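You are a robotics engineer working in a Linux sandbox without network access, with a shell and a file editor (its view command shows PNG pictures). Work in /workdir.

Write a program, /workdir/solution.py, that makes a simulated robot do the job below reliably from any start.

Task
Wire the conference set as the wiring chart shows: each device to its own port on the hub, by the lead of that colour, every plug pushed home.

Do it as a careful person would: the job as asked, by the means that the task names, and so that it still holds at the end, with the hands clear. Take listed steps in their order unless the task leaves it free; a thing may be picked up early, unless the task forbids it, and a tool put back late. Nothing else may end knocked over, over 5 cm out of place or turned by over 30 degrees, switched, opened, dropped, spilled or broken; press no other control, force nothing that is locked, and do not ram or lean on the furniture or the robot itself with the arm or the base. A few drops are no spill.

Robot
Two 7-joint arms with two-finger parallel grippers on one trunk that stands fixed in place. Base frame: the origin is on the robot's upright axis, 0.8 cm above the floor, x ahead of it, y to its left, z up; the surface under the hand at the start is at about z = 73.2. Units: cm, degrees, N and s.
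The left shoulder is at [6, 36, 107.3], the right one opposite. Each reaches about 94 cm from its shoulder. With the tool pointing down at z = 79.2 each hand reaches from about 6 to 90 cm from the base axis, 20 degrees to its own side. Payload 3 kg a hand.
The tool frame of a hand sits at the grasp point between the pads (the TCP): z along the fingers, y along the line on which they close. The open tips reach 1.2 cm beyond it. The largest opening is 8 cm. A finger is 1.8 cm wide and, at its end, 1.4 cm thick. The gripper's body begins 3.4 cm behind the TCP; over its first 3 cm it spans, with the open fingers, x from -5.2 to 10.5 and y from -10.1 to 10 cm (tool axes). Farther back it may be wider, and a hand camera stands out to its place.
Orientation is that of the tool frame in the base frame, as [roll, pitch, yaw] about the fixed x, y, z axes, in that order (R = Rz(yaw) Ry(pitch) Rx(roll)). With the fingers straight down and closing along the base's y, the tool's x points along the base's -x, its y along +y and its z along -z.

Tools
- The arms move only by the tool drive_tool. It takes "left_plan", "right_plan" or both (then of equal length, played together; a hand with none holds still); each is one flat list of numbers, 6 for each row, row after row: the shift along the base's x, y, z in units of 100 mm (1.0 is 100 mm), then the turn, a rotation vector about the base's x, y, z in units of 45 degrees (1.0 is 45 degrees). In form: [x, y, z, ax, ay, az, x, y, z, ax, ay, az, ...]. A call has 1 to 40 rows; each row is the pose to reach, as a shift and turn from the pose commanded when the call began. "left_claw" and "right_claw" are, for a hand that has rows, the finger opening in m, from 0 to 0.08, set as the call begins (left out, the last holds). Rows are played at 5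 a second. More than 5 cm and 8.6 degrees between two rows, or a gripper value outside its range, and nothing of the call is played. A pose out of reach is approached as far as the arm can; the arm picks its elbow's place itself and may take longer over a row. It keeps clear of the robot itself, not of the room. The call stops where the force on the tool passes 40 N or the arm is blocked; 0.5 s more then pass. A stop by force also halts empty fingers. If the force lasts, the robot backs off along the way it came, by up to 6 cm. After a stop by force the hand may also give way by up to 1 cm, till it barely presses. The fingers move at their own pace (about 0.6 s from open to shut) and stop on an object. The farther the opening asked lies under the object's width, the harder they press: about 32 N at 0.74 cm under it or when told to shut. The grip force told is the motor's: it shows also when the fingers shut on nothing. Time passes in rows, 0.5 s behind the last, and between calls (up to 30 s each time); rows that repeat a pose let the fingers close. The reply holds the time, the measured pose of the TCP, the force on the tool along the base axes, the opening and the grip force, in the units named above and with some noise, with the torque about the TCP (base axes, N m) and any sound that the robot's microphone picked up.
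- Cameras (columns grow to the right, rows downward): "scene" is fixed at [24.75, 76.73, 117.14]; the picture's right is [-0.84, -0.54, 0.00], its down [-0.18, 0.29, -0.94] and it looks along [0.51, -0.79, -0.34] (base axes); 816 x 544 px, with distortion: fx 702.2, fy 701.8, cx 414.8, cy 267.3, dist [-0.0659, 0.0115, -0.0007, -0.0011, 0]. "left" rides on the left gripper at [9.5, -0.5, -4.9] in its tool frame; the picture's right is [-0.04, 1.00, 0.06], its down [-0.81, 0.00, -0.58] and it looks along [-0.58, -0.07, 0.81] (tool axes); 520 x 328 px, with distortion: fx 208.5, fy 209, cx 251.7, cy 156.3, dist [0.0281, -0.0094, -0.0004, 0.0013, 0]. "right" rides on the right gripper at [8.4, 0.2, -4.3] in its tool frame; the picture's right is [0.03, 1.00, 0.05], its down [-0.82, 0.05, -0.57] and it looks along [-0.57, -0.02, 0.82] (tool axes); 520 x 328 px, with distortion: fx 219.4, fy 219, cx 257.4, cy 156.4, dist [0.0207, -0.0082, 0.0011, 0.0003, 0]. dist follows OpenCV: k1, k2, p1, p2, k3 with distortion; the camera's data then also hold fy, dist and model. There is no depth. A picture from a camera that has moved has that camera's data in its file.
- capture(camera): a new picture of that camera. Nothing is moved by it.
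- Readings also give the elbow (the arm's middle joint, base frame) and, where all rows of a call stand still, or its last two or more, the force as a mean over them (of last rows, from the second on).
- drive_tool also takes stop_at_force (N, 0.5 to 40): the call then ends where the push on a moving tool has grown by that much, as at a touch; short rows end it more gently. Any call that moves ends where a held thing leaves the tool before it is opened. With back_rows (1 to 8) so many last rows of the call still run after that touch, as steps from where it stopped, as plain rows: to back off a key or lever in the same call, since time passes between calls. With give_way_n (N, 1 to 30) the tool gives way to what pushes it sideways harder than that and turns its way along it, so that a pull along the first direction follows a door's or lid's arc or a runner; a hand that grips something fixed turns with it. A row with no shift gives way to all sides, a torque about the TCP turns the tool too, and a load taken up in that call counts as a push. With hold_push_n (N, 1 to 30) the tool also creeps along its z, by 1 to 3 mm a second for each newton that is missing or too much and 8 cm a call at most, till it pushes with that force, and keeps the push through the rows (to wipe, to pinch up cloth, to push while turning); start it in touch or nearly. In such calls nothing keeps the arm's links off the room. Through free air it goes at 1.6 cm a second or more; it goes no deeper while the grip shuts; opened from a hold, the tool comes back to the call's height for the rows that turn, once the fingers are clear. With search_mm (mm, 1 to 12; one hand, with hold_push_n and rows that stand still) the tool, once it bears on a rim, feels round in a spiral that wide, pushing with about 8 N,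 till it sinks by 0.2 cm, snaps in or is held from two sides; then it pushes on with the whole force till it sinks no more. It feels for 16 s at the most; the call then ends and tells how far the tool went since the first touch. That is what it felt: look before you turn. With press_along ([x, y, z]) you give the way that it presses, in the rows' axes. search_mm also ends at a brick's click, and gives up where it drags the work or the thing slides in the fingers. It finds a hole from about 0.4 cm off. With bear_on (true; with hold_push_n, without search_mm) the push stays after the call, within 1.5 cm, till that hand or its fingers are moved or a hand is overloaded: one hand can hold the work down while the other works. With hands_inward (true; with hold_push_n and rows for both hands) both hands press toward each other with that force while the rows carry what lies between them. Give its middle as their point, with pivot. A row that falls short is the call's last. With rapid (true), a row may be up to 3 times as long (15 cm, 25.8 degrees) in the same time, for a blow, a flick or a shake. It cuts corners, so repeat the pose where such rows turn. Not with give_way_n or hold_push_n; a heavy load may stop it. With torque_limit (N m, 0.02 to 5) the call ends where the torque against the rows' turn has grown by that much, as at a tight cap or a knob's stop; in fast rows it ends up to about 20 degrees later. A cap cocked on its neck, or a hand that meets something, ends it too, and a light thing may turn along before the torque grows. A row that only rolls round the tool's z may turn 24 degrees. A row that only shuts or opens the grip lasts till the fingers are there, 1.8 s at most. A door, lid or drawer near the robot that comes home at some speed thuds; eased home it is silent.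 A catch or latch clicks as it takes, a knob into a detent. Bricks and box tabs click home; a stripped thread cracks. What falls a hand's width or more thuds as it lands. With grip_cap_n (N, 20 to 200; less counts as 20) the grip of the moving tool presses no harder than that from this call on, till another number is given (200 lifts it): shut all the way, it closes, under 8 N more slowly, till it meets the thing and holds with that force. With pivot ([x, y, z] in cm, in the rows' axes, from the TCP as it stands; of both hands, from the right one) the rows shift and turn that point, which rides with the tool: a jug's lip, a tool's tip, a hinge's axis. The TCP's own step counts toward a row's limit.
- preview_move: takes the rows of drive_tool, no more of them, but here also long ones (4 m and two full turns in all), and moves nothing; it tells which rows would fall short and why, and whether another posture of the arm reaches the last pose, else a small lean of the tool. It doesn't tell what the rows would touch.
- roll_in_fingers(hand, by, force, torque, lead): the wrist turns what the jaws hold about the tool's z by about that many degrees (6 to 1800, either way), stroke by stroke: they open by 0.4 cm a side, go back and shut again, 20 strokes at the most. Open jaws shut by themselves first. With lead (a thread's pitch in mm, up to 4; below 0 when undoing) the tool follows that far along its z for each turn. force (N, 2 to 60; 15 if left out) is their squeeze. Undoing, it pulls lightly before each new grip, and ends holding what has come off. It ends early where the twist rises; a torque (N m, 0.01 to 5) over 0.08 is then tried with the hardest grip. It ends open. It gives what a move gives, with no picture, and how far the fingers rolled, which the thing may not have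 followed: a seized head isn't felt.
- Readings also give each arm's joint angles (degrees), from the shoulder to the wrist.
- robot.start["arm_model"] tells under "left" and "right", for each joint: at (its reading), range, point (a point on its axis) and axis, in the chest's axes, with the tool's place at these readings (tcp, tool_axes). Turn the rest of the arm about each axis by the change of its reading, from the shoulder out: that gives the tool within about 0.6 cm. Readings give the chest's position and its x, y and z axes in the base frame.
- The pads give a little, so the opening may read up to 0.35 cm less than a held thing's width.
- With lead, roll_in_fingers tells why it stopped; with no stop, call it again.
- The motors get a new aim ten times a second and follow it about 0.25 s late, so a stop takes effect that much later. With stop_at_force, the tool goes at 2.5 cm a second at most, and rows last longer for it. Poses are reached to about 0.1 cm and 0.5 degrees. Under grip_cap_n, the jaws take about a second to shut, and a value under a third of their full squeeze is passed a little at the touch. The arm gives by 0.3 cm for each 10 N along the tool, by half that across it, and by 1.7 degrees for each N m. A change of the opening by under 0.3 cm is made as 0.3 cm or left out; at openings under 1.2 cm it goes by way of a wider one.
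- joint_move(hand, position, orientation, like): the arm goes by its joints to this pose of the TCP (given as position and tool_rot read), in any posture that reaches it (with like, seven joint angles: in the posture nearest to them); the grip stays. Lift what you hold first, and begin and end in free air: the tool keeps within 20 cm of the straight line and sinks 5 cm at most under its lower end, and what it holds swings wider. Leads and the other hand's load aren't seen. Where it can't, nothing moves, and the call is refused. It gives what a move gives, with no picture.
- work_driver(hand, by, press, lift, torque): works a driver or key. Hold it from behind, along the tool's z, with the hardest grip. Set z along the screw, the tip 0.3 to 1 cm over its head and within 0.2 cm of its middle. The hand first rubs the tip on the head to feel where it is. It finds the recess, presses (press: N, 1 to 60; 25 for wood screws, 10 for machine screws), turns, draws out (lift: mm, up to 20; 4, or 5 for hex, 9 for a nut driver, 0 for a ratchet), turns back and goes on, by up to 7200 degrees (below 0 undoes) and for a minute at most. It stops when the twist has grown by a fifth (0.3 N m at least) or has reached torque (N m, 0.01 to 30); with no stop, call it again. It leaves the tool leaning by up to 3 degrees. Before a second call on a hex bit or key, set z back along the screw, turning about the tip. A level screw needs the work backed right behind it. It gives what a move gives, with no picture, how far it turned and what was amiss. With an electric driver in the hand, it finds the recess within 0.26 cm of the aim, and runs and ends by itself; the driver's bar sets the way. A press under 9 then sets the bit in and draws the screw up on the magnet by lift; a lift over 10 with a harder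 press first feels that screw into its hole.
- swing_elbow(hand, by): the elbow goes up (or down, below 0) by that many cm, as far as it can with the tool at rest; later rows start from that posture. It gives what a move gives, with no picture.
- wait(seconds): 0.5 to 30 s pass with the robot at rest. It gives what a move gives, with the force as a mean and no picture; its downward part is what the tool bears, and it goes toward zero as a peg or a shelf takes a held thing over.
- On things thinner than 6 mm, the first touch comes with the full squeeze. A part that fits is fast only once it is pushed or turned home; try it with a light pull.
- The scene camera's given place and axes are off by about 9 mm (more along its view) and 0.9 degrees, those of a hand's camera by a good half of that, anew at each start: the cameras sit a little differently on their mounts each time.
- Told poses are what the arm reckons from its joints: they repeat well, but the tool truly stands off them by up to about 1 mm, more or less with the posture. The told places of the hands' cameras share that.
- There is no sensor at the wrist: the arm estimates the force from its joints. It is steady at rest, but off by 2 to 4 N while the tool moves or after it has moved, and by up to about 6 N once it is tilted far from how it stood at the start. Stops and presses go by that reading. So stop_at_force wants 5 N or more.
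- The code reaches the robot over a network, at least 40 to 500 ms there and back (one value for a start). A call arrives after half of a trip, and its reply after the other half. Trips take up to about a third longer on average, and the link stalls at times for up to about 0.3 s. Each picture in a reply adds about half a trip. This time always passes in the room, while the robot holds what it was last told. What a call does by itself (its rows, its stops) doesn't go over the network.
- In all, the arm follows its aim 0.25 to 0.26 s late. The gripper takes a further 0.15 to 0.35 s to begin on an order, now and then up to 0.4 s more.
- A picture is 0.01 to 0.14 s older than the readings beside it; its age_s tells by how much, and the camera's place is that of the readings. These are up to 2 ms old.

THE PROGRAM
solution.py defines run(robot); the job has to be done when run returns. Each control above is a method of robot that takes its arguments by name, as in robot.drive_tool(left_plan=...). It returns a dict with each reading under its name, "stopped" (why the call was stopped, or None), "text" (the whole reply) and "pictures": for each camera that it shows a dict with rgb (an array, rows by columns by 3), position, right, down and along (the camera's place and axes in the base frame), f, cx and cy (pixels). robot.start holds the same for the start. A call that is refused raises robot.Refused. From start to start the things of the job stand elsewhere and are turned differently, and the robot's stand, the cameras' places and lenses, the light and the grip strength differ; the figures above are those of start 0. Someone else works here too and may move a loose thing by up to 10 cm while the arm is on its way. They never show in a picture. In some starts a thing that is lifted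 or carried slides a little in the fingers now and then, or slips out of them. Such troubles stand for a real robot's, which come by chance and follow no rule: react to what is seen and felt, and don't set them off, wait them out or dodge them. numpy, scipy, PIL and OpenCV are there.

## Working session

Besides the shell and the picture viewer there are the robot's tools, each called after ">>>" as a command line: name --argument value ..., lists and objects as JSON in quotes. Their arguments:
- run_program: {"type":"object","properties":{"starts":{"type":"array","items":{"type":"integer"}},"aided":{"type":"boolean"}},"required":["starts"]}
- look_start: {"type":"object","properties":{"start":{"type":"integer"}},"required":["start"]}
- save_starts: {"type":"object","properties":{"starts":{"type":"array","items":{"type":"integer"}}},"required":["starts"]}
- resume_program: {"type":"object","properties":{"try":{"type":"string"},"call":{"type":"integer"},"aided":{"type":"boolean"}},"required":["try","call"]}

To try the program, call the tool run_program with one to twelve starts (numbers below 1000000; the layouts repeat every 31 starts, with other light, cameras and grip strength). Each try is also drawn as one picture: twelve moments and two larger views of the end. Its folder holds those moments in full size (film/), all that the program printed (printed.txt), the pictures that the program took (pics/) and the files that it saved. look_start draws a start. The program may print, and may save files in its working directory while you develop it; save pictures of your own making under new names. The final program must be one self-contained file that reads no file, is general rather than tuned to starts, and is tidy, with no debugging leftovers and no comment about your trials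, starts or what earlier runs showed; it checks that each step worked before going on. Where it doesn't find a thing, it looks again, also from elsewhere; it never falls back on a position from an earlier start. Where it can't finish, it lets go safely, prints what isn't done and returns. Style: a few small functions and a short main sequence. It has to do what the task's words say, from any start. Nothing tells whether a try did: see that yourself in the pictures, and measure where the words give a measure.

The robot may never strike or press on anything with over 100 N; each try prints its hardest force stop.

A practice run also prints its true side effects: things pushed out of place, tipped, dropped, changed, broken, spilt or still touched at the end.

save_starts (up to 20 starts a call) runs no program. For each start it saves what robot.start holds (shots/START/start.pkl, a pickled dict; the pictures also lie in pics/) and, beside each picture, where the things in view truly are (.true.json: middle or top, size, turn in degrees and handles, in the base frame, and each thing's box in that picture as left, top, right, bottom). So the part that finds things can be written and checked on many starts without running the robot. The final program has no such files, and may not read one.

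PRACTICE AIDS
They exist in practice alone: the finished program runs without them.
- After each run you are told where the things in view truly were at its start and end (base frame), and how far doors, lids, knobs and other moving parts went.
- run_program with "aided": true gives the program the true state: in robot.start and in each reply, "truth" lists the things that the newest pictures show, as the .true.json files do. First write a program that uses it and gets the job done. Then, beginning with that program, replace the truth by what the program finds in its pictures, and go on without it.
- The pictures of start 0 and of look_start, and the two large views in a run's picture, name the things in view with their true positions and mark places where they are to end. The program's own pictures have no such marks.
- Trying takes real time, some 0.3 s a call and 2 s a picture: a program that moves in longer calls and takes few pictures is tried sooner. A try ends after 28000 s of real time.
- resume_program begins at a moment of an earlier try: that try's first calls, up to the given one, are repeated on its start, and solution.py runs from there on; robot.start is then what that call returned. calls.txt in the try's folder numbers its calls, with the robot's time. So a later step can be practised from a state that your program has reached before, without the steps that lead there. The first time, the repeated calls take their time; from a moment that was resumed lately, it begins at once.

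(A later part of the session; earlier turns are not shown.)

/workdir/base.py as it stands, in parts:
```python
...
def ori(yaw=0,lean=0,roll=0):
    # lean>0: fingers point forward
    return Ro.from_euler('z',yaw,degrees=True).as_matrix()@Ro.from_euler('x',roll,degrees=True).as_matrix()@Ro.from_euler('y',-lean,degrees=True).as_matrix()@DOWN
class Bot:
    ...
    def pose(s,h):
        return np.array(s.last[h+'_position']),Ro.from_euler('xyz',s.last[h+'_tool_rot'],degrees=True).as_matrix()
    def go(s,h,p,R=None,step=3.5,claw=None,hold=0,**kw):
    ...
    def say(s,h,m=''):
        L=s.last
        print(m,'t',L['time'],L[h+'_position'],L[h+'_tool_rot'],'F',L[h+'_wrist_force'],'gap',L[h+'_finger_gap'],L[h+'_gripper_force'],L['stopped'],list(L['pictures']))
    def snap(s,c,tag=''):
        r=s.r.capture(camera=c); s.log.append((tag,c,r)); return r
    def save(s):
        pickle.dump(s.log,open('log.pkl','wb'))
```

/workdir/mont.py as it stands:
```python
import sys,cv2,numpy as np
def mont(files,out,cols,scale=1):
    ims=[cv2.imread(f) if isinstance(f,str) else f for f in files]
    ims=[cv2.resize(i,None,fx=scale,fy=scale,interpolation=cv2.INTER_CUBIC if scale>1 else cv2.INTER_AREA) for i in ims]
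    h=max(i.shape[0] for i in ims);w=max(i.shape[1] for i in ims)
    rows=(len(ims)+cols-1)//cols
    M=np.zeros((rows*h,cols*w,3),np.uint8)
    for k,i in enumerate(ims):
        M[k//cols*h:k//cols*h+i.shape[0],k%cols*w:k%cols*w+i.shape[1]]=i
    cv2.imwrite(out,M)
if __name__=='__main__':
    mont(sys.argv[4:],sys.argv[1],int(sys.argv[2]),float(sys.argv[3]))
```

View /workdir/tmp/a.png

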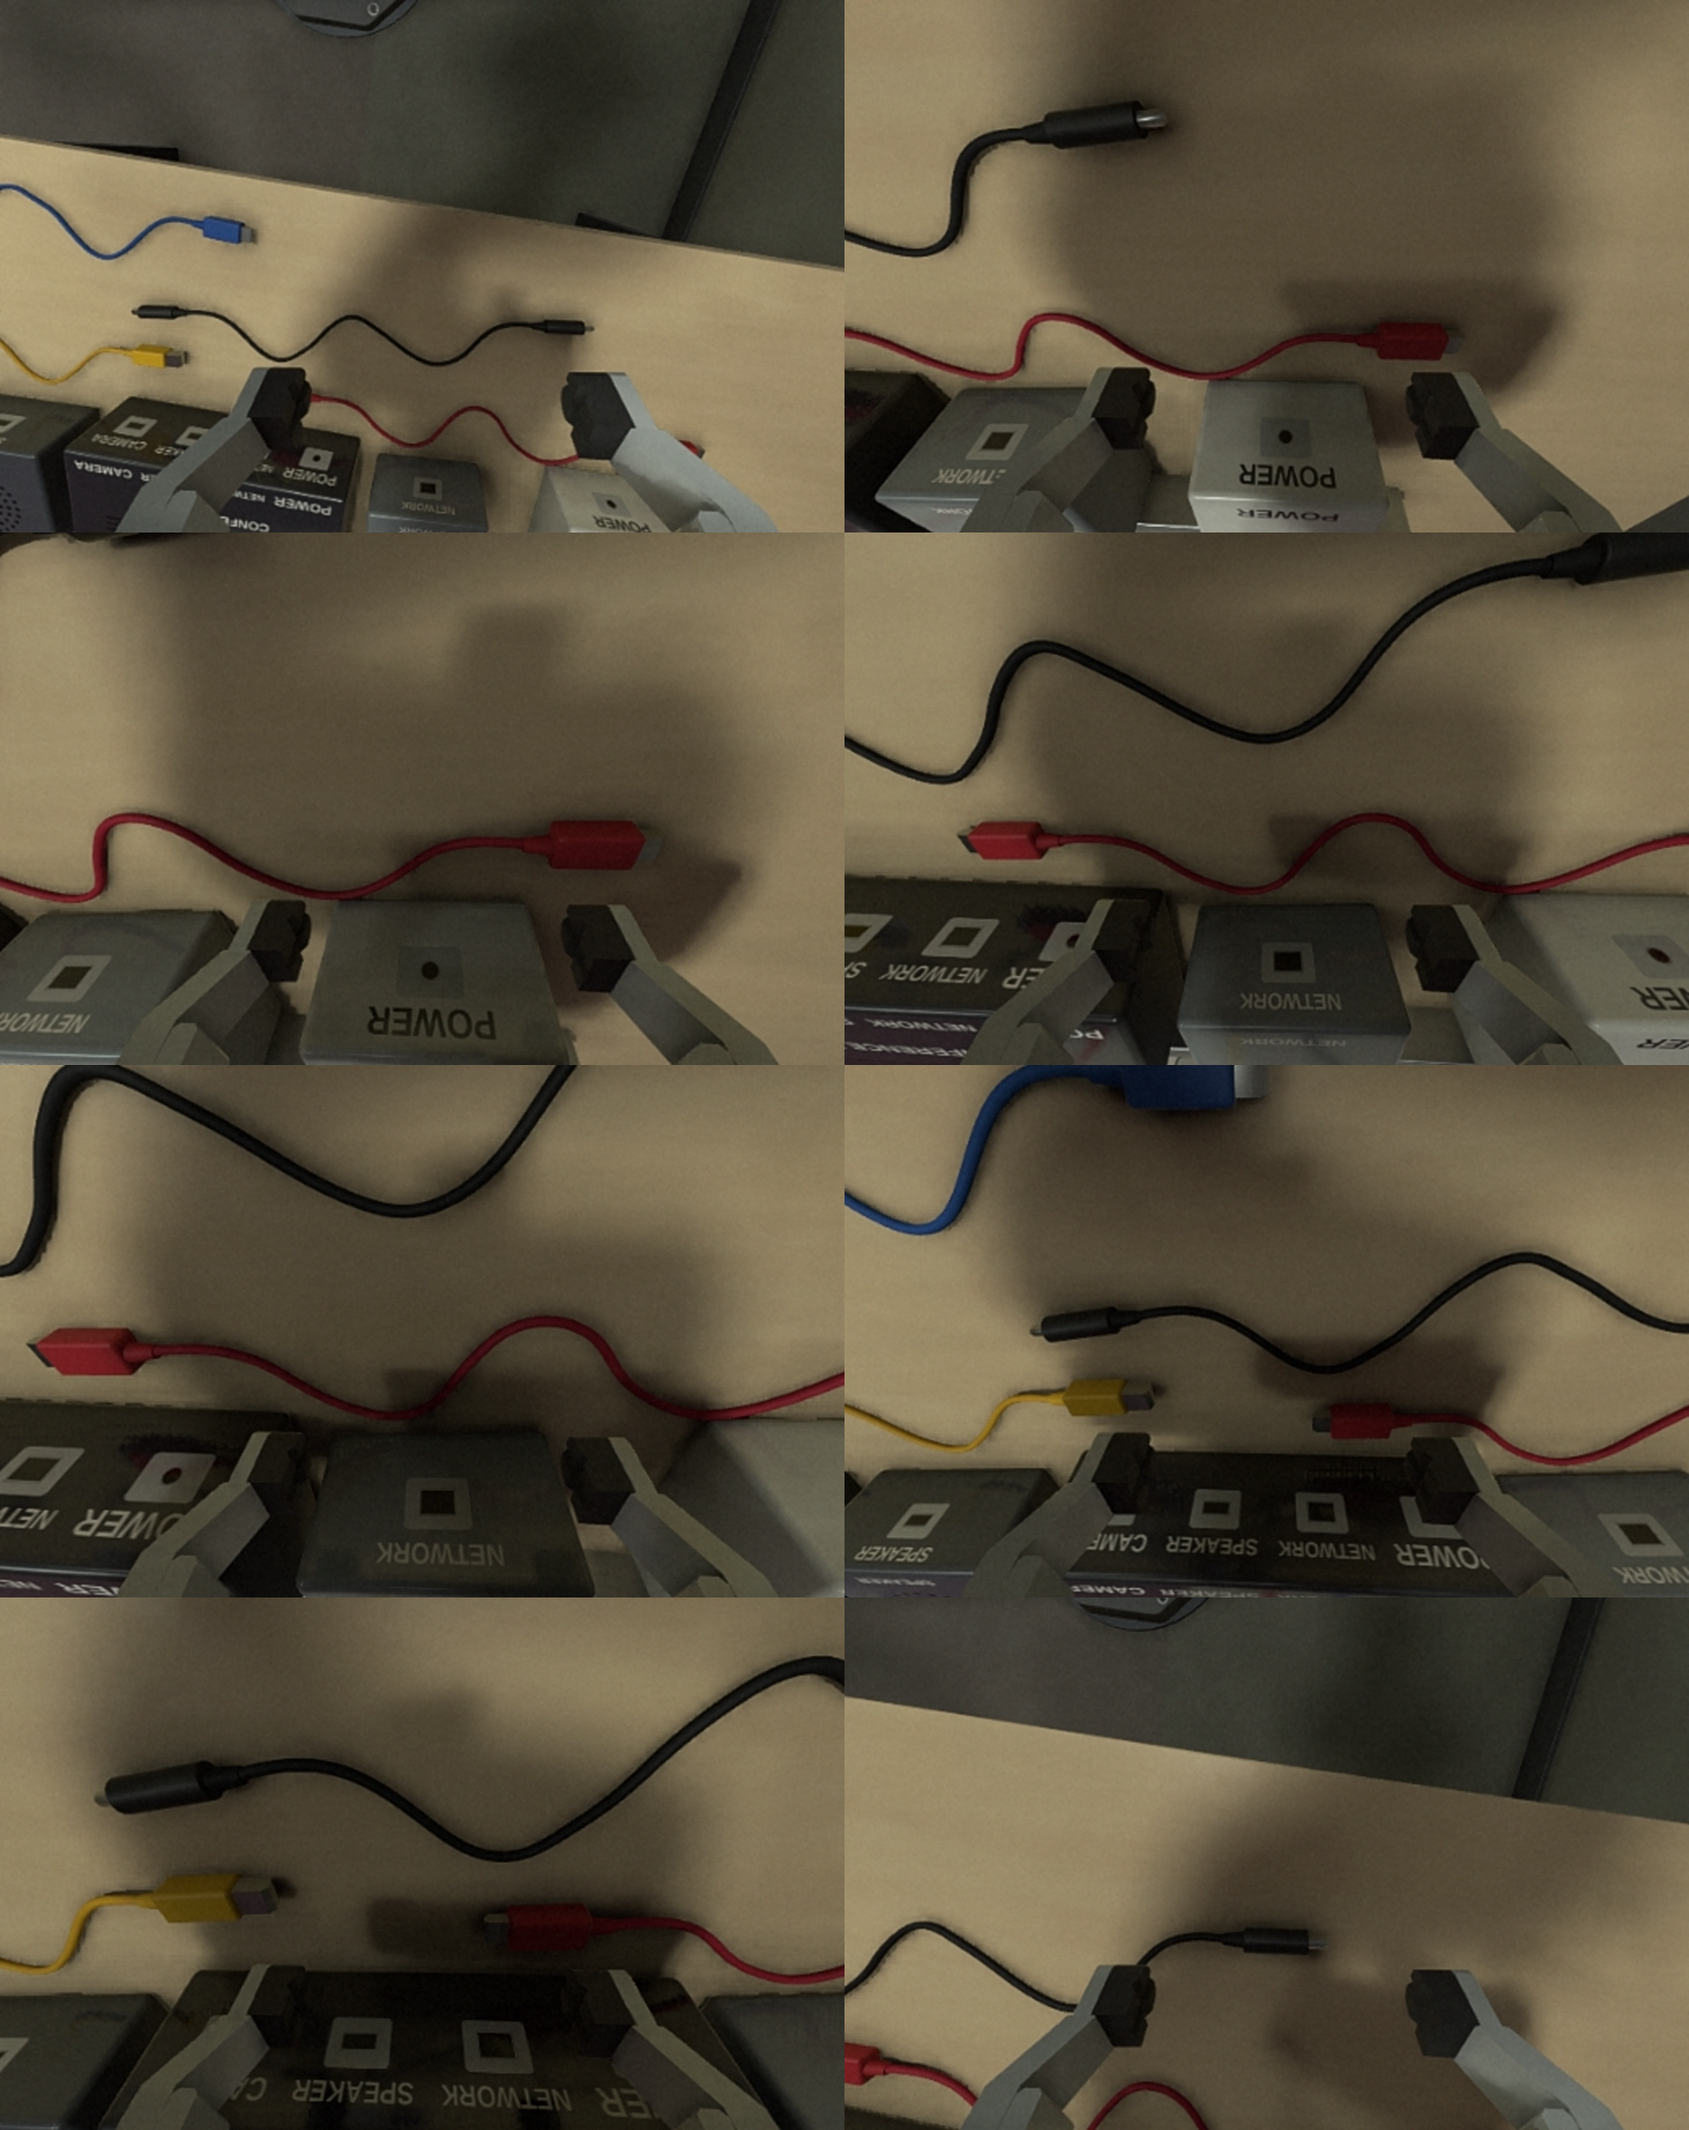

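```bash
cd /workdir; P=runs/003_start0/pics; python3 mont.py tmp/a.png 3 1.25 $P/{022_left,027_left,031_left,035_right,040_right,042_right,045_right,047_right,050_right}.png; python3 mont.py tmp/b.png 2 1 $P/{008,051}_scene.png
```

```text
(no output)
```

View /workdir/tmp/a.png

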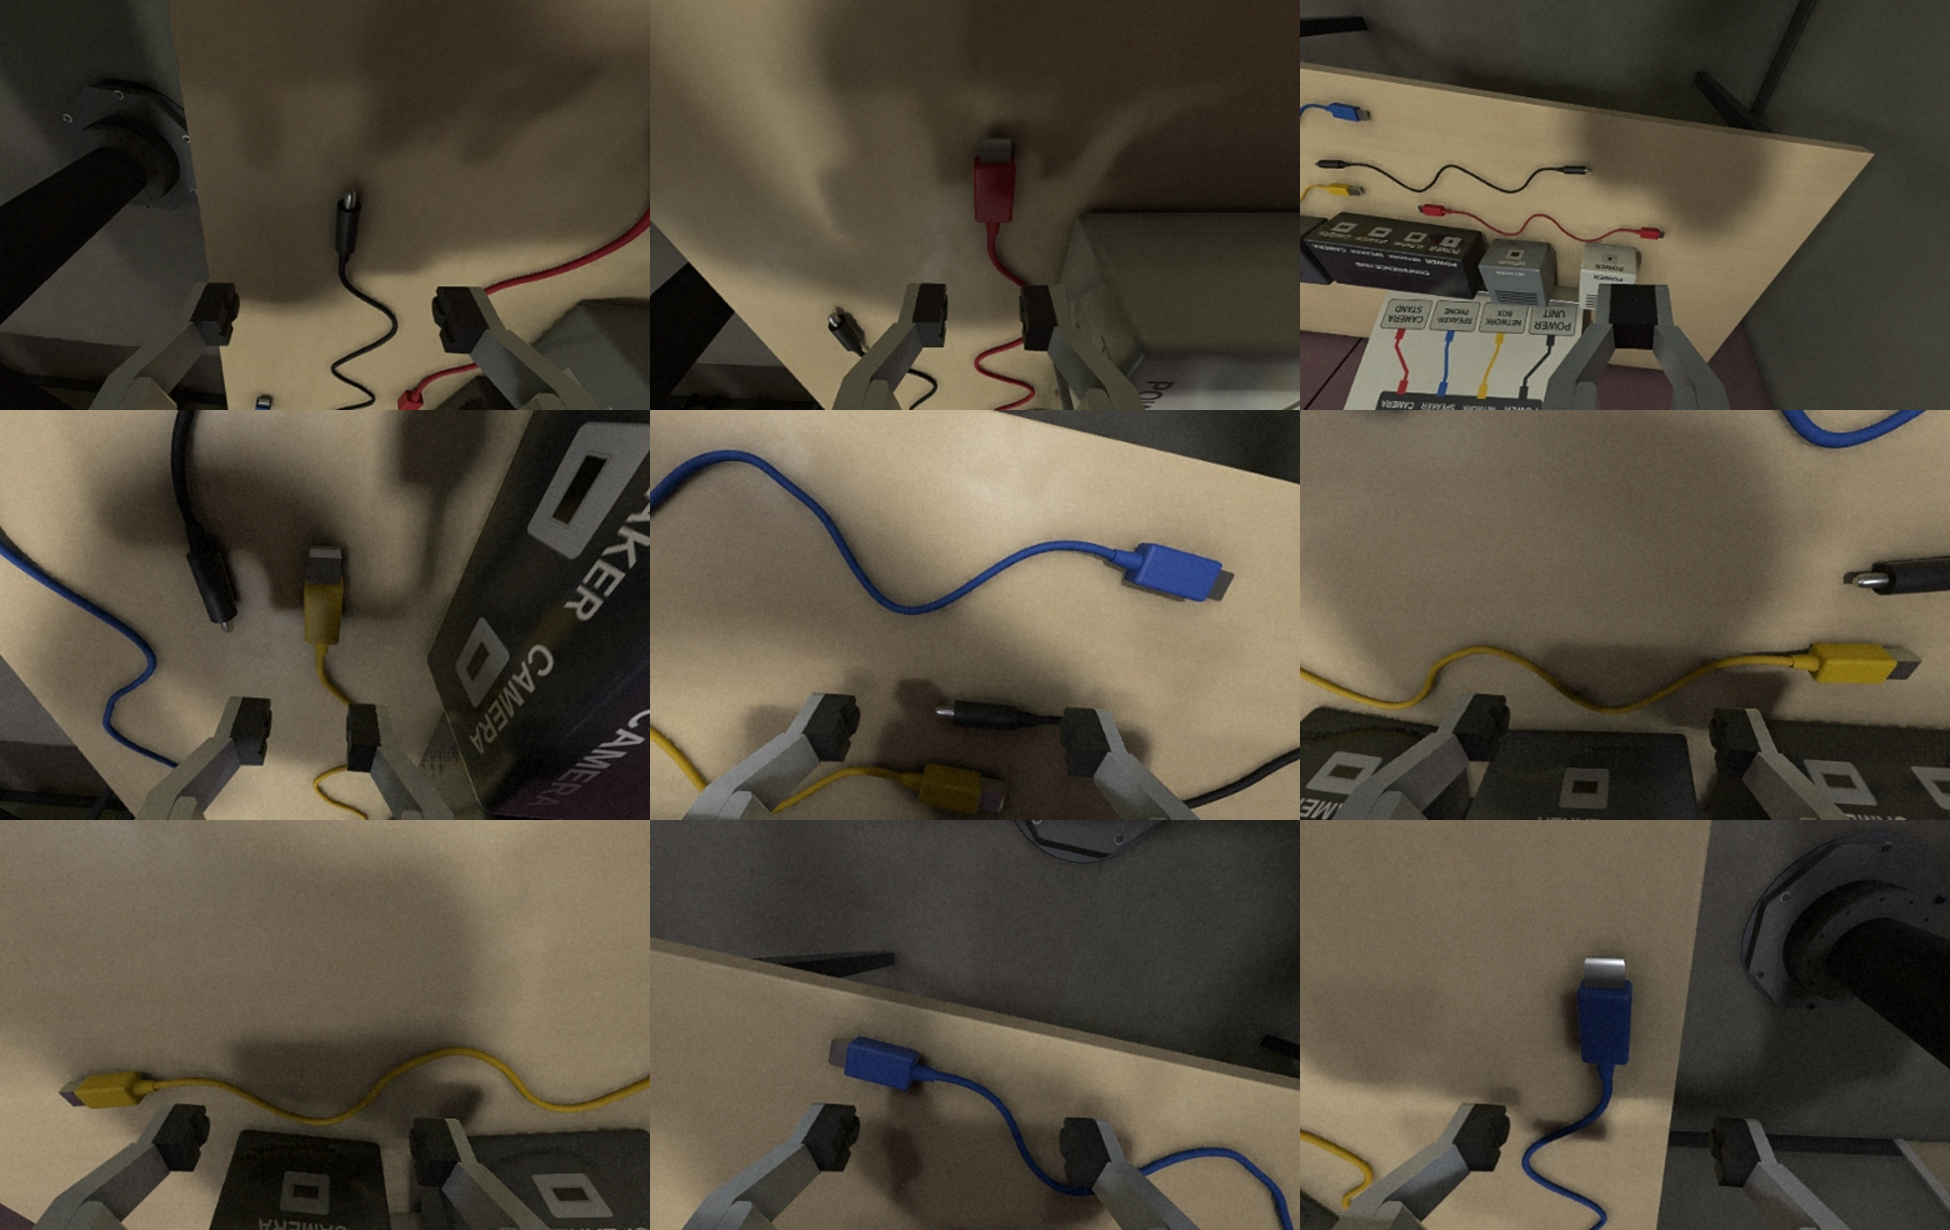

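View /workdir/tmp/b.png

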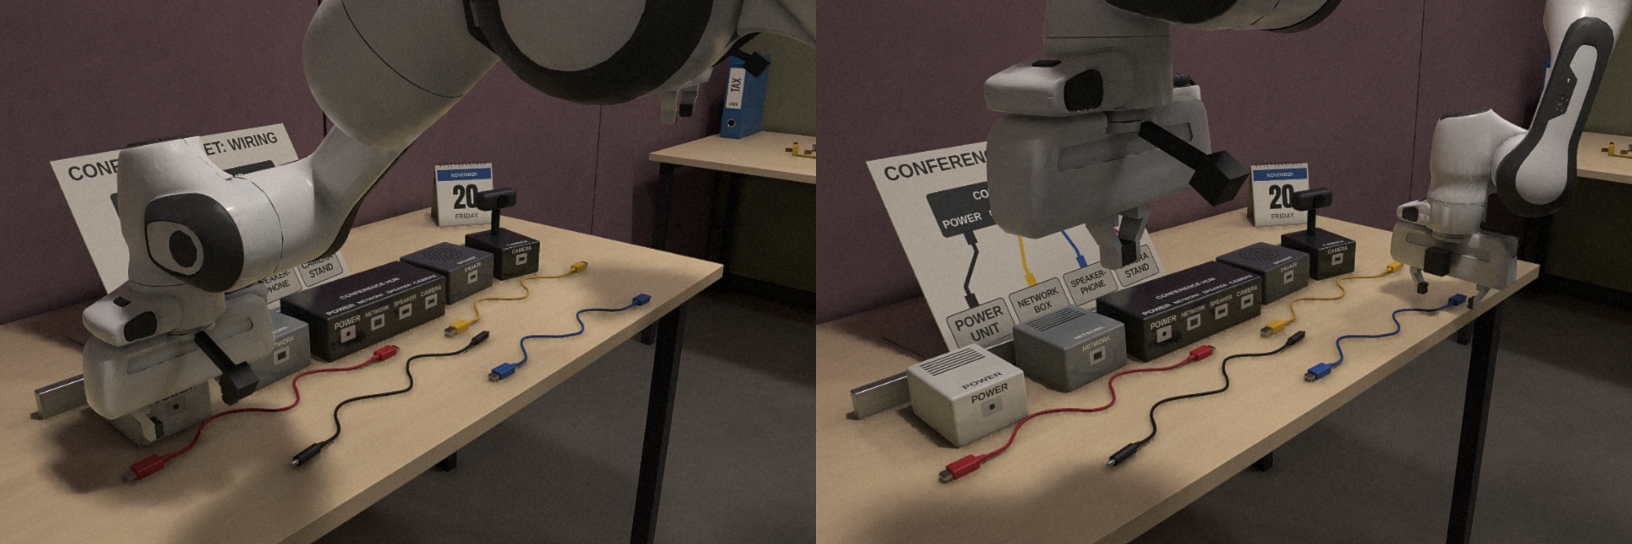

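```bash
cd /workdir; cat > ex2.py <<'E'
def tr(r,names):
    for t in r.get('truth',[]):
        if any(n in t['name'] for n in names): print('   T',t['name'],t['centre'],t.get('yaw'),t.get('tilt'))
def run(robot):
    b=Bot(robot)
    for h,s in (('left',1),('right',-1)):
        home=b.pose(h)
        for (x,y,z,yaw,lean,roll) in [(60,22,96,0,0,0),(62,28,92,-35,0,0),(62,10,92,35,0,0),(66,18,92,0,25,0),(66,18,92,0,-25,0),(66,14,90,0,0,25),(66,22,90,0,0,-25),(66,18,84,0,10,0),(68,10,84,-30,10,0),(68,24,84,30,10,0)]:
            b.go(h,[x,s*y,z],ori(s*yaw,lean,s*roll),hold=1,claw=0); b.snap(h,'cal')
        for g in (0,4,8):
            b.go(h,[62,s*20,88],ori(0,-50),hold=3,claw=g); b.snap(h,'fing%d'%g)
        b.go(h,[48,s*38,100],ori(),claw=0)
    h='right'
    b.go(h,[63,-26,76],ori(-10,0))
    for i in range(3): b.go(h,[63,-26,76],ori(-10,0))
    b.last=robot.wait(seconds=1); b.say(h)
    b.go(h,[63,-26,73],step=0.1,stop_at_force=6); print(b.last['text'])
    b.last=robot.wait(seconds=1); b.say(h)
    for z in (75,74.6,74.4,74.3,74.2,74.1,74.0,73.9):
        b.go(h,[63,-26,z],hold=2)
    b.go(h,[63,-26,78])
    for c,yaw,n in (([79.3,-33.6],-23,'camera'),([82.4,-19.5],-8,'speaker'),([84,0.9],-11,'hub')):
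        d=np.array([np.cos(np.radians(-10)),np.sin(np.radians(-10)),0])
        f=np.r_[c,76.0]-5.5*np.array([np.cos(np.radians(yaw)),np.sin(np.radians(yaw)),0])
        b.go(h,f-7*d+[0,0,3],ori(-10,12),claw=8); tr(b.snap(h,n),[n])
        b.go(h,f-3*d,ori(-10,12),claw=0)
        for k in np.arange(-1.5,3.5,0.3):
            b.go(h,f+k*d,hold=1)
            if b.last[h+'_wrist_force'][0]<-15: break
        tr(b.snap('scene',n),[n])
        b.go(h,f-7*d+[0,0,3],ori(-10,12),claw=8); tr(b.snap(h,n),[n])
        for dy in (-3,3):
            b.go(h,f-4*d+[0,dy,2.5],ori(-10,12),hold=1); tr(b.snap(h,n),[n])
    b.go(h,[50,-27,96],ori(0,0))
    b.save()
E
cat base.py ex2.py > solution.py
```

```text
(no output)
```

>>> run_program --starts '[0]' --aided true

```text
start 0: the program ran to its end; ended at 159 s after 112 calls; force stops 1, the hardest at 40 N; side effects: none; picture: runs/004_start0/film.png
truly, at the start (base frame, cm): yellow lead middle [71.4, -23.1, 73.4]; yellow plug middle [71.8, -5.3, 73.8], turned -8.0 degrees; yellow plug middle [66.9, -40.2, 73.8], turned 172.0 degrees; black lead middle [70.2, 13.5, 73.4]; black plug middle [68.8, 31.1, 73.8], turned -2.0 degrees; black plug middle [67.4, -3.9, 73.8], turned 178.0 degrees; red lead middle [80.1, 24.3, 73.4]; red plug middle [81.0, 41.9, 73.7], turned -8.0 degrees; red plug middle [76.0, 7.3, 73.7], turned 172.0 degrees; blue lead middle [58.3, -14.2, 73.4]; blue plug middle [60.1, 3.3, 73.7], turned -13.0 degrees; blue plug middle [52.4, -30.8, 73.7], turned 167.0 degrees; network box middle [88.6, 19.1, 76.3], turned -96.0 degrees; conference hub middle [84.0, 0.9, 76.5], turned -101.0 degrees; power unit middle [89.5, 34.6, 76.3], turned -98.0 degrees; camera stand middle [79.3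, -33.6, 80.4], turned -113.0 degrees
truly, at the end (base frame, cm): yellow lead middle [71.4, -23.1, 73.4]; yellow plug middle [71.8, -5.3, 73.8], turned -8.0 degrees; yellow plug middle [66.9, -40.2, 73.8], turned 172.0 degrees; black lead middle [70.2, 13.5, 73.4]; black plug middle [68.8, 31.1, 73.8], turned -2.0 degrees; black plug middle [67.4, -3.9, 73.8], turned 178.0 degrees; red lead middle [80.1, 24.3, 73.4]; red plug middle [81.0, 41.9, 73.7], turned -8.0 degrees; red plug middle [76.0, 7.3, 73.7], turned 172.0 degrees; blue lead middle [58.3, -14.2, 73.4]; blue plug middle [60.1, 3.3, 73.7], turned -13.0 degrees; blue plug middle [52.4, -30.8, 73.7], turned 167.0 degrees; camera stand middle [79.3, -33.6, 80.4], turned -113.0 degrees; speakerphone middle [82.7, -19.3, 76.2], turned -100.0 degrees
4.87, -18.25, 76.11] [179.2, 11.8, 170.5] F [0.0, 1.1, 0.5] gap 0.0 0.1 stopped in row 2 (right hand): the force on the tool passed its limit at 40 N (the readings are from after the stop); the commanded pose is now the measured one []
go [ 75.77 -18.53  76.  ] t 130.3 [75.7, -18.52, 76.18] [178.8, 12.0, 170.9] F [-3.5, 1.7, 0.4] gap 0.0 0.0 None []
go [ 76.07 -18.58  76.  ] t 131.7 [75.85, -18.5, 76.1] [178.2, 12.1, 171.1] F [-14.3, -0.5, 5.7] gap 0.0 0.1 None []
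go [ 76.36 -18.63  76.  ] t 132.9 [76.11, -18.51, 76.04] [177.6, 12.2, 171.6] F [-19.2, 2.0, 4.9] gap 0.0 0.1 None []
   T speakerphone [82.7, -19.3, 76.2] -100.0 0
go [ 70.06 -17.52  79.  ] t 135.0 [70.59, -17.76, 78.67] [-178.4, 11.9, 168.7] F [0.3, 1.0, -1.4] gap 8.0 0.1 None []
   T speakerphone [82.7, -19.3, 76.2] -100.0 0
go [ 73.01 -21.04  78.5 ] t 137.3 [73.0, -21.09, 78.53] [-179.9, 12.2, 169.8] F [-0.9, 0.8, -0.4] gap 8.0 0.1 None []
   T speakerphone [82.7, -19.3, 76.2] -100.0 0
go [ 73.01 -15.04  78.5 ] t 139.4 [72.99, -14.99, 78.43] [-179.5, 11.8, 170.3] F [-1.3, 0.5, -1.4] gap 8.0 0.1 None []
   T speakerphone [82.7, -19.3, 76.2] -100.0 0
go [71.71  3.16 79.  ] t 142.1 [71.71, 3.12, 78.98] [179.6, 11.9, 170.0] F [-2.3, 1.2, -0.8] gap 8.0 0.1 None []
   T conference hub [84.0, 0.9, 76.5] -101.0 0
go [75.65  2.47 76.  ] t 144.0 [75.69, 2.47, 76.14] [-179.9, 11.9, 170.1] F [-1.6, -0.7, -1.7] gap 0.0 25.6 None []
go [77.12  2.21 76.  ] t 145.3 [77.06, 2.26, 75.87] [-180.0, 12.0, 169.9] F [-2.7, 1.0, -1.7] gap 0.0 24.3 None []
go [77.42  2.16 76.  ] t 146.6 [77.47, 2.16, 76.0] [-180.0, 12.0, 169.9] F [-2.4, 1.0, -0.8] gap 0.0 24.8 None []
go [77.71  2.11 76.  ] t 147.8 [77.5, 2.16, 76.04] [-179.9, 11.8, 169.9] F [-7.5, 1.0, 1.1] gap 0.0 25.0 None []
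go [78.01  2.05 76.  ] t 149.2 [77.69, 2.21, 76.11] [-179.7, 11.5, 169.7] F [-16.9, 0.4, 2.8] gap 0.0 24.7 None []
   T conference hub [84.2, 0.9, 76.5] -101.0 0
go [71.71  3.16 79.  ] t 151.1 [72.13, 2.95, 78.87] [179.8, 12.6, 170.5] F [0.0, 0.6, -1.7] gap 8.0 0.1 None []
   T conference hub [84.2, 0.9, 76.5] -101.0 0
go [74.66 -0.36 78.5 ] t 153.2 [74.74, -0.41, 78.52] [179.9, 11.8, 169.9] F [-0.4, -0.4, 0.4] gap 8.0 0.0 None []
   T conference hub [84.2, 0.9, 76.5] -101.0 0
go [74.66  5.64 78.5 ] t 155.3 [74.64, 5.66, 78.5] [-179.8, 12.1, 169.8] F [-0.6, 0.3, -0.6] gap 8.0 0.1 None []
   T conference hub [84.2, 0.9, 76.5] -101.0 0
go [ 50. -27.  96.] t 159.3 [50.01, -27.0, 95.97] [179.8, 0.3, 180.0] F [-1.7, 1.2, -1.5] gap 8.0 0.0 None []
```

```bash
cd /workdir; grep -v -E '^(left|chest|right_|time)' runs/004_start0/printed.txt | sed -n 29,72p | cut -c1-230; P=runs/004_start0/pics; python3 mont.py tmp/a.png 3 0.8 $(ls $P/*scene.png | tail -3)
```

```text
go [ 63. -26.  76.] t 82.8 [63.07, -26.17, 76.01] [-179.9, -0.4, 169.8] F [-2.7, 0.1, -1.3] gap 0.0 22.5 None []
go [ 63. -26.  76.] t 83.9 [62.97, -25.96, 76.08] [-179.9, 0.3, 170.2] F [-0.6, -0.2, -1.1] gap 0.0 22.6 None []
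go [ 63. -26.  76.] t 85.7 [62.95, -25.99, 76.01] [-179.9, 0.2, 170.1] F [-1.0, 1.1, 0.4] gap 0.0 22.2 None []
go [ 63. -26.  76.] t 86.8 [62.95, -26.0, 76.0] [179.7, -0.2, 170.2] F [-1.7, -0.3, -0.4] gap 0.0 22.3 None []
 t 88.9 [62.96, -25.99, 76.01] [179.7, -0.2, 170.1] F [-1.5, -0.3, -0.6] gap 0.0 22.5 None []
go [ 63. -26.  73.] t 93.9 [63.06, -25.94, 74.4] [179.7, -0.2, 170.1] F [-1.2, -0.6, -0.4] gap 0.0 22.3 stopped in row 21 (right hand): the force on the tool changed by as much as was asked; the commanded pose now lies on the row'
right joints allow a turn about the tool's z of: [140.0, -270.0]
stopped in row 21 (right hand): the force on the tool changed by as much as was asked; the commanded pose now lies on the row's line, as far along as the tool got
 t 95.8 [63.07, -25.94, 74.4] [179.7, -0.2, 170.1] F [-1.1, -0.3, -0.4] gap 0.0 22.4 None []
go [ 63. -26.  75.] t 97.3 [62.95, -26.0, 74.99] [179.7, -0.2, 170.1] F [-2.0, -0.2, -2.5] gap 0.0 22.2 None []
go [ 63.  -26.   74.6] t 98.8 [63.03, -26.04, 74.59] [179.7, -0.2, 170.2] F [-2.9, -0.5, -0.6] gap 0.0 22.2 None []
go [ 63.  -26.   74.4] t 100.3 [62.97, -25.94, 74.4] [179.7, -0.2, 170.2] F [-2.4, -0.3, 1.5] gap 0.0 22.4 None []
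go [ 63.  -26.   74.3] t 101.8 [63.01, -25.97, 74.39] [179.7, -0.2, 170.1] F [-3.7, 2.0, 4.0] gap 0.0 22.3 None []
go [ 63.  -26.   74.2] t 103.4 [63.01, -25.97, 74.39] [179.8, -0.1, 170.1] F [-6.6, 2.3, 8.7] gap 0.0 22.4 None []
go [ 63.  -26.   74.1] t 104.9 [63.01, -25.97, 74.39] [179.8, 0.0, 170.1] F [-6.8, 2.9, 14.6] gap 0.0 22.1 None []
go [ 63. -26.  74.] t 106.5 [63.01, -25.97, 74.39] [179.8, 0.0, 170.1] F [-10.1, 2.3, 21.4] gap 0.0 22.3 None []
go [ 63.  -26.   73.9] t 108.0 [63.01, -25.97, 74.39] [179.9, 0.0, 170.1] F [-14.7, 1.3, 32.7] gap 0.0 21.8 None []
go [ 63. -26.  78.] t 109.2 [62.97, -26.21, 76.61] [179.9, -0.4, 170.1] F [-1.0, -0.2, -1.2] gap 0.0 22.0 None []
go [ 67.34 -30.24  79.  ] t 111.0 [67.32, -30.2, 78.99] [179.8, 11.9, 169.8] F [-1.7, -0.1, -0.8] gap 7.97 0.0 None []
   T camera stand [79.3, -33.6, 80.4] -113.0 0
go [ 71.28 -30.93  76.  ] t 113.4 [71.32, -30.96, 75.92] [-180.0, 11.9, 169.7] F [-1.7, 0.5, -0.6] gap 0.0 22.4 None []
go [ 72.76 -31.19  76.  ] t 114.9 [72.74, -31.2, 75.99] [-180.0, 11.9, 169.7] F [-1.3, -0.1, -0.5] gap 0.0 22.3 None []
go [ 73.06 -31.24  76.  ] t 116.2 [72.79, -31.19, 76.02] [-180.0, 11.6, 169.6] F [-9.4, 2.4, 1.9] gap 0.0 21.8 None []
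go [ 73.35 -31.29  76.  ] t 117.5 [72.8, -31.18, 76.0] [-179.7, 11.2, 169.5] F [-28.3, 2.9, 6.2] gap 0.0 22.4 None []
   T camera stand [79.3, -33.6, 80.4] -113.0 0
go [ 67.34 -30.24  79.  ] t 119.4 [68.16, -30.33, 78.96] [179.8, 13.3, 170.5] F [-2.0, 0.1, 0.0] gap 7.97 0.0 None []
   T camera stand [79.3, -33.6, 80.4] -113.0 0
go [ 70.3  -33.76  78.5 ] t 121.5 [70.35, -33.82, 78.56] [179.8, 11.6, 169.9] F [-1.0, 0.1, -1.7] gap 7.97 0.1 None []
   T camera stand [79.3, -33.6, 80.4] -113.0 0
go [ 70.3  -27.76  78.5 ] t 123.5 [70.27, -27.72, 78.5] [-179.8, 12.0, 170.0] F [-2.0, -1.9, -1.6] gap 7.97 0.0 None []
   T camera stand [79.3, -33.6, 80.4] -113.0 0
go [ 70.06 -17.52  79.  ] t 125.7 [70.05, -17.51, 79.02] [-179.7, 12.0, 169.9] F [-1.1, 0.4, -1.4] gap 7.97 0.0 None []
   T speakerphone [82.4, -19.5, 76.2] -98.0 0
go [ 74.   -18.21  76.  ] t 127.8 [74.06, -18.32, 75.97] [179.7, 11.9, 170.2] F [-1.7, 1.2, -1.8] gap 0.0 23.2 None []
go [ 75.48 -18.47  76.  ] t 129.1 [74.87, -18.25, 76.11] [179.2, 11.8, 170.5] F [0.0, 1.1, 0.5] gap 0.0 0.1 stopped in row 2 (right hand): the force on the tool passed its limit at 40 N (the readings are from after the stop); the 
go [ 75.77 -18.53  76.  ] t 130.3 [75.7, -18.52, 76.18] [178.8, 12.0, 170.9] F [-3.5, 1.7, 0.4] gap 0.0 0.0 None []
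go [ 76.07 -18.58  76.  ] t 131.7 [75.85, -18.5, 76.1] [178.2, 12.1, 171.1] F [-14.3, -0.5, 5.7] gap 0.0 0.1 None []
go [ 76.36 -18.63  76.  ] t 132.9 [76.11, -18.51, 76.04] [177.6, 12.2, 171.6] F [-19.2, 2.0, 4.9] gap 0.0 0.1 None []
   T speakerphone [82.7, -19.3, 76.2] -100.0 0
go [ 70.06 -17.52  79.  ] t 135.0 [70.59, -17.76, 78.67] [-178.4, 11.9, 168.7] F [0.3, 1.0, -1.4] gap 8.0 0.1 None []
   T speakerphone [82.7, -19.3, 76.2] -100.0 0
go [ 73.01 -21.04  78.5 ] t 137.3 [73.0, -21.09, 78.53] [-179.9, 12.2, 169.8] F [-0.9, 0.8, -0.4] gap 8.0 0.1 None []
   T speakerphone [82.7, -19.3, 76.2] -100.0 0
go [ 73.01 -15.04  78.5 ] t 139.4 [72.99, -14.99, 78.43] [-179.5, 11.8, 170.3] F [-1.3, 0.5, -1.4] gap 8.0 0.1 None []
```

View /workdir/tmp/a.png

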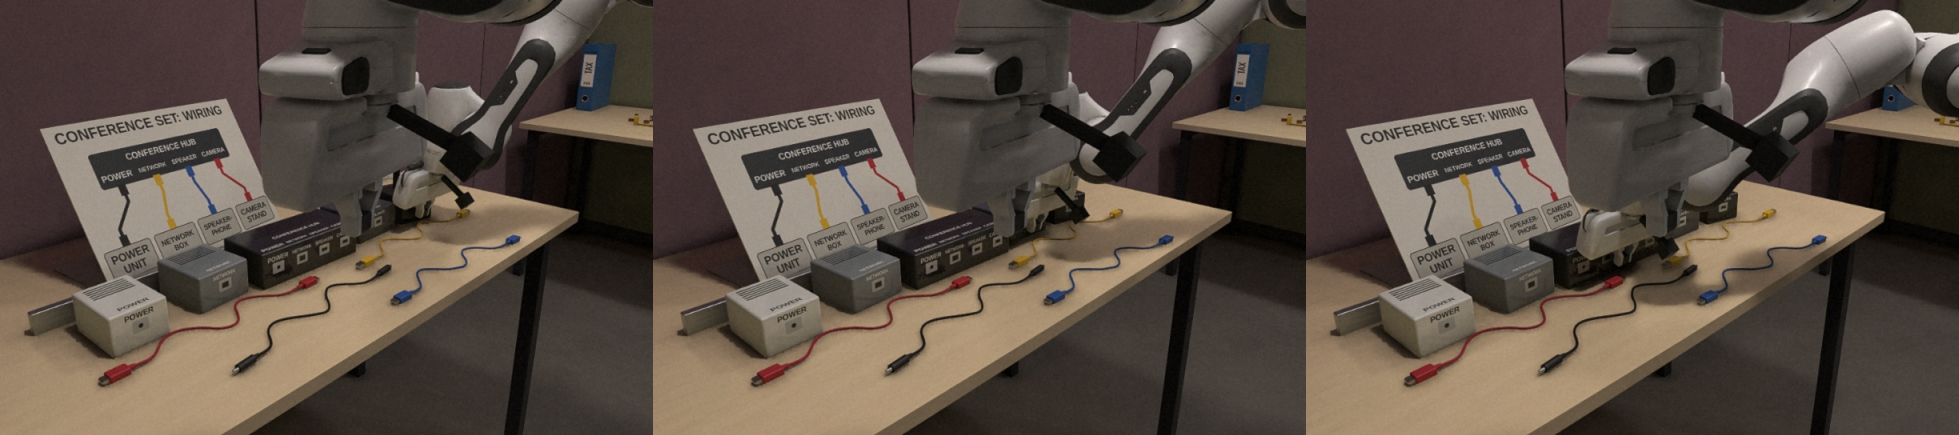

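```bash
cd /workdir; cat > vis.py <<'E'
import pickle, numpy as np, cv2, itertools
from scipy.spatial.transform import Rotation as Ro
from scipy.optimize import least_squares
np.set_printoptions(precision=3,suppress=True,linewidth=200)
class View:
    def __init__(s,pic,fix=np.zeros(6)):
        s.pic=pic; s.rgb=pic['rgb']
        R=np.column_stack([pic['right'],pic['down'],pic['along']]); u,_,v=np.linalg.svd(R); R=u@v
        s.p=np.array(pic['position'])+R@fix[:3]; s.R=R@Ro.from_rotvec(fix[3:],degrees=True).as_matrix()
        s.K=np.array([[pic['f'],0,pic['cx']],[0,pic['fy'],pic['cy']],[0,0,1]]); s.dist=np.array(pic['dist'],float)
    def project(s,P):
        P=np.asarray(P,float); c=(P-s.p)@s.R; z=np.maximum(c[...,2],1e-3); x=c[...,0]/z; y=c[...,1]/z
        k1,k2,p1,p2,k3=s.dist; r2=np.minimum(x*x+y*y,3.5); g=1+r2*(k1+r2*(k2+r2*k3))
        return np.stack([s.K[0,0]*(x*g+2*p1*x*y+p2*(r2+2*x*x))+s.K[0,2],s.K[1,1]*(y*g+p1*(r2+2*y*y)+2*p2*x*y)+s.K[1,2]],-1)
    def local(s,uv):
        n=cv2.undistortPointsIter(np.asarray(uv,float).reshape(-1,1,2),s.K,s.dist,None,None,(3,40,1e-7)).reshape(-1,2)
        d=np.c_[n,np.ones(len(n))]; return d/np.linalg.norm(d,axis=1,keepdims=True)
    def rays(s,uv): return s.local(uv)@s.R.T
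    def sample(s,P,img=None):
        uv=s.project(P).astype(np.float32)
        return cv2.remap(s.rgb if img is None else img,uv[...,0],uv[...,1],cv2.INTER_CUBIC)
def calib(pics,verbose=False):
    V=[View(p) for p in pics]; sift=cv2.SIFT_create(contrastThreshold=0.02); F=[]
    for v in V:
        k,d=sift.detectAndCompute(cv2.cvtColor(v.rgb,cv2.COLOR_RGB2GRAY),None)
        F.append((v.local(np.array([a.pt for a in k])-0.25),d))
    I,J,A,B=[],[],[],[]
    for i,j in itertools.combinations(range(len(V)),2):
        for m,n in cv2.BFMatcher().knnMatch(F[i][1],F[j][1],2):
            if m.distance<0.75*n.distance: I.append(i);J.append(j);A.append(F[i][0][m.queryIdx]);B.append(F[j][0][m.trainIdx])
    I,J,A,B=map(np.array,(I,J,A,B))
    def res(x):
        W=[View(p,x) for p in pics]; R=np.array([w.R for w in W]); P=np.array([w.p for w in W])
        a=np.einsum('nij,nj->ni',R[I],A); b=np.einsum('nij,nj->ni',R[J],B); t=P[J]-P[I]
        na,nb=np.cross(t,a),np.cross(t,b)
        return 200*(na*b).sum(1)/np.sqrt((na**2).sum(1)+(nb**2).sum(1))
    x=np.zeros(6)
    for gate in (8,2,1):
        ok=abs(res(x))<gate
        r=least_squares(lambda x:res(x)[ok],x,loss='cauchy',f_scale=gate/4); x=r.x
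    if verbose: print(len(I),ok.sum(),'rms',r.fun.std().round(3),x,'sd',np.sqrt(np.diag(np.linalg.inv(r.jac.T@r.jac)))*r.fun.std())
    return x
def load(run): return pickle.load(open(f'/workdir/runs/{run}/log.pkl','rb'))
def bright(im,g=0.6):
    return (255*np.clip(im/np.percentile(im,99.5),0,1)**g).astype(np.uint8)
E
cat > t1.py <<'E'
from vis import *
from mont import mont
L=load('004_start0'); L3=load('003_start0'); fix={}
for h in ('left','right'):
    P=[r['pictures'][c] for t,c,r in L if c==h and t=='cal']
    fix[h]=calib(P,1); calib(P[:7],1); calib([r['pictures'][c] for t,c,r in L+L3 if c==h and 'fing' not in t and t not in('camera','hub','speaker')],1)
pickle.dump(fix,open('tmp/fix0.pkl','wb'))
ims=[]
def face(v,c,yaw,w,y0=0):
    a=np.radians(yaw); n=np.array([np.cos(a),np.sin(a),0]); l=np.array([-np.sin(a),np.cos(a),0])
    u,z=np.meshgrid(np.arange(w,-w,-.02)+y0,np.arange(7,-1,-.02))
    im=bright(v.sample(np.r_[c,73.2]-5.5*n+u[...,None]*l+z[...,None]*[0,0,1]))[...,::-1].copy()
    im[::50,::5]=255; im[::5,::50]=255
    return im
V3=[View(r['pictures'][c],fix[c]) for t,c,r in L3 if c!='scene']
V4=[View(r['pictures'][c],fix[c]) for t,c,r in L if c!='scene' and t in ('camera','speaker','hub')]
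ims=[face(V3[2],[89.5,34.6],-8,6),face(V3[4],[88.6,19.1],-6,6),face(V4[3],[79.3,-33.6],-23,6),face(V4[7],[82.7,-19.3],-10,6),face(V4[11],[84.2,.9],-11,6,6),face(V4[10],[84.2,.9],-11,6,-6)]
mont(ims,'tmp/a.png',3)
E
time python3 t1.py
```

```text
2888 1256 rms 0.309 [ 0.563  0.113 -0.263 -0.236  0.386  0.514] sd [0.016 0.022 0.017 0.029 0.027 0.022]
1503 713 rms 0.29 [ 0.503  0.122 -0.193 -0.3    0.463  0.477] sd [0.024 0.038 0.026 0.039 0.04  0.038]
8853 2459 rms 0.336 [ 0.572  0.115 -0.238 -0.245  0.369  0.516] sd [0.013 0.017 0.014 0.019 0.021 0.017]
2963 1109 rms 0.305 [ 0.359 -0.382 -1.355 -0.152  0.293  0.182] sd [0.019 0.02  0.016 0.029 0.03  0.025]
1515 622 rms 0.322 [ 0.366 -0.428 -1.368 -0.169  0.304  0.208] sd [0.034 0.039 0.029 0.043 0.053 0.045]
5476 1282 rms 0.342 [ 0.352 -0.401 -1.353 -0.17   0.31   0.184] sd [0.018 0.021 0.017 0.029 0.029 0.027]
real	0m5.555s
user	0m8.070s
sys	0m0.491s
```

View /workdir/tmp/a.png

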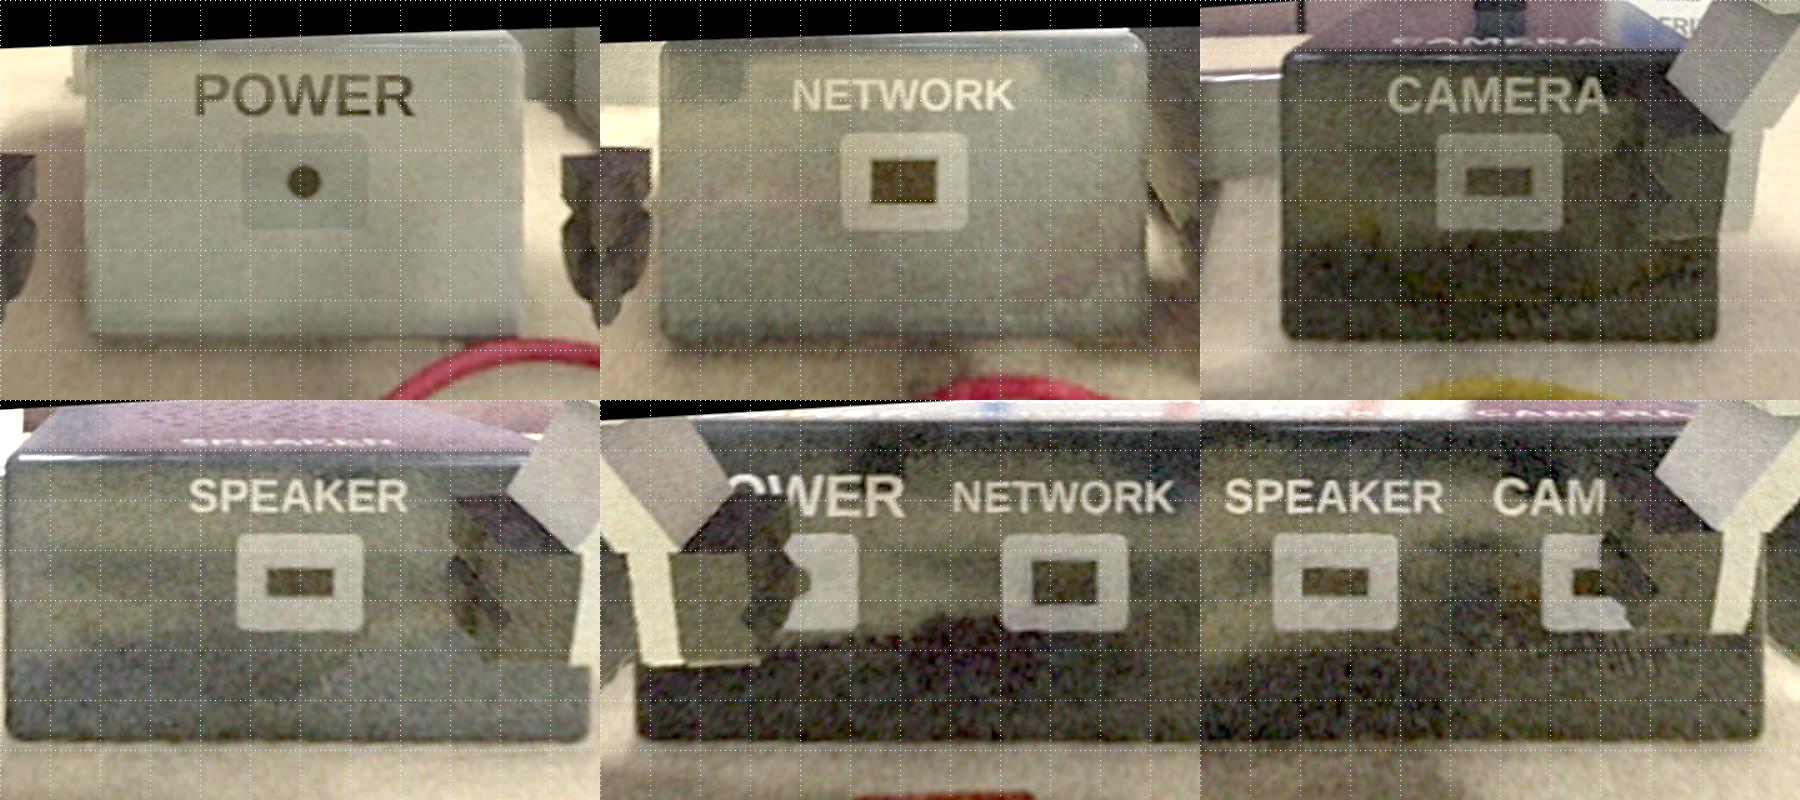

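```bash
cd /workdir; cat > t2.py <<'E'
from vis import *
from mont import mont
L3=load('003_start0'); fix=pickle.load(open('tmp/fix0.pkl','rb'))
V3=[View(r['pictures'][c],fix[c]) for t,c,r in L3 if c!='scene']
def top(v,c,yaw,z):
    a=np.radians(yaw+90); n=np.array([np.cos(a),np.sin(a),0]); l=np.array([-np.sin(a),np.cos(a),0])
    u,w=np.meshgrid(np.arange(-4,4,.02),np.arange(2,-2,-.02))
    im=bright(v.sample(np.r_[c,73.2+z]+u[...,None]*n+w[...,None]*l))[...,::-1].copy()
    im[::50,::5]=255; im[::5,::50]=255
    return im
ims=[top(V3[12],[60.1,3.3],-13,1.1),top(V3[12],[60.1,3.3],-13,.77),top(V3[15],[52.4,-30.8],167,1.1),top(V3[15],[52.4,-30.8],167,.77),top(V3[16],[52.4,-30.8],167,1.1),top(V3[16],[52.4,-30.8],167,.77),top(V3[9],[81,41.9],-8,1.1),top(V3[9],[81,41.9],-8,.77),
top(V3[11],[71.8,-5.3],-8,1.3),top(V3[11],[71.8,-5.3],-8,1.05),top(V3[12],[71.8,-5.3],-8,1.3),top(V3[12],[71.8,-5.3],-8,1.05),
top(V3[7],[68.8,31.1],-2,.6),top(V3[12],[67.4,-3.9],178,.6),top(V3[8],[68.8,31.1],-2,.6),top(V3[1],[68.8,31.1],-2,.6)]
mont(ims,'tmp/a.png',4)
E
python3 t2.py
```

```text
(no output)
```

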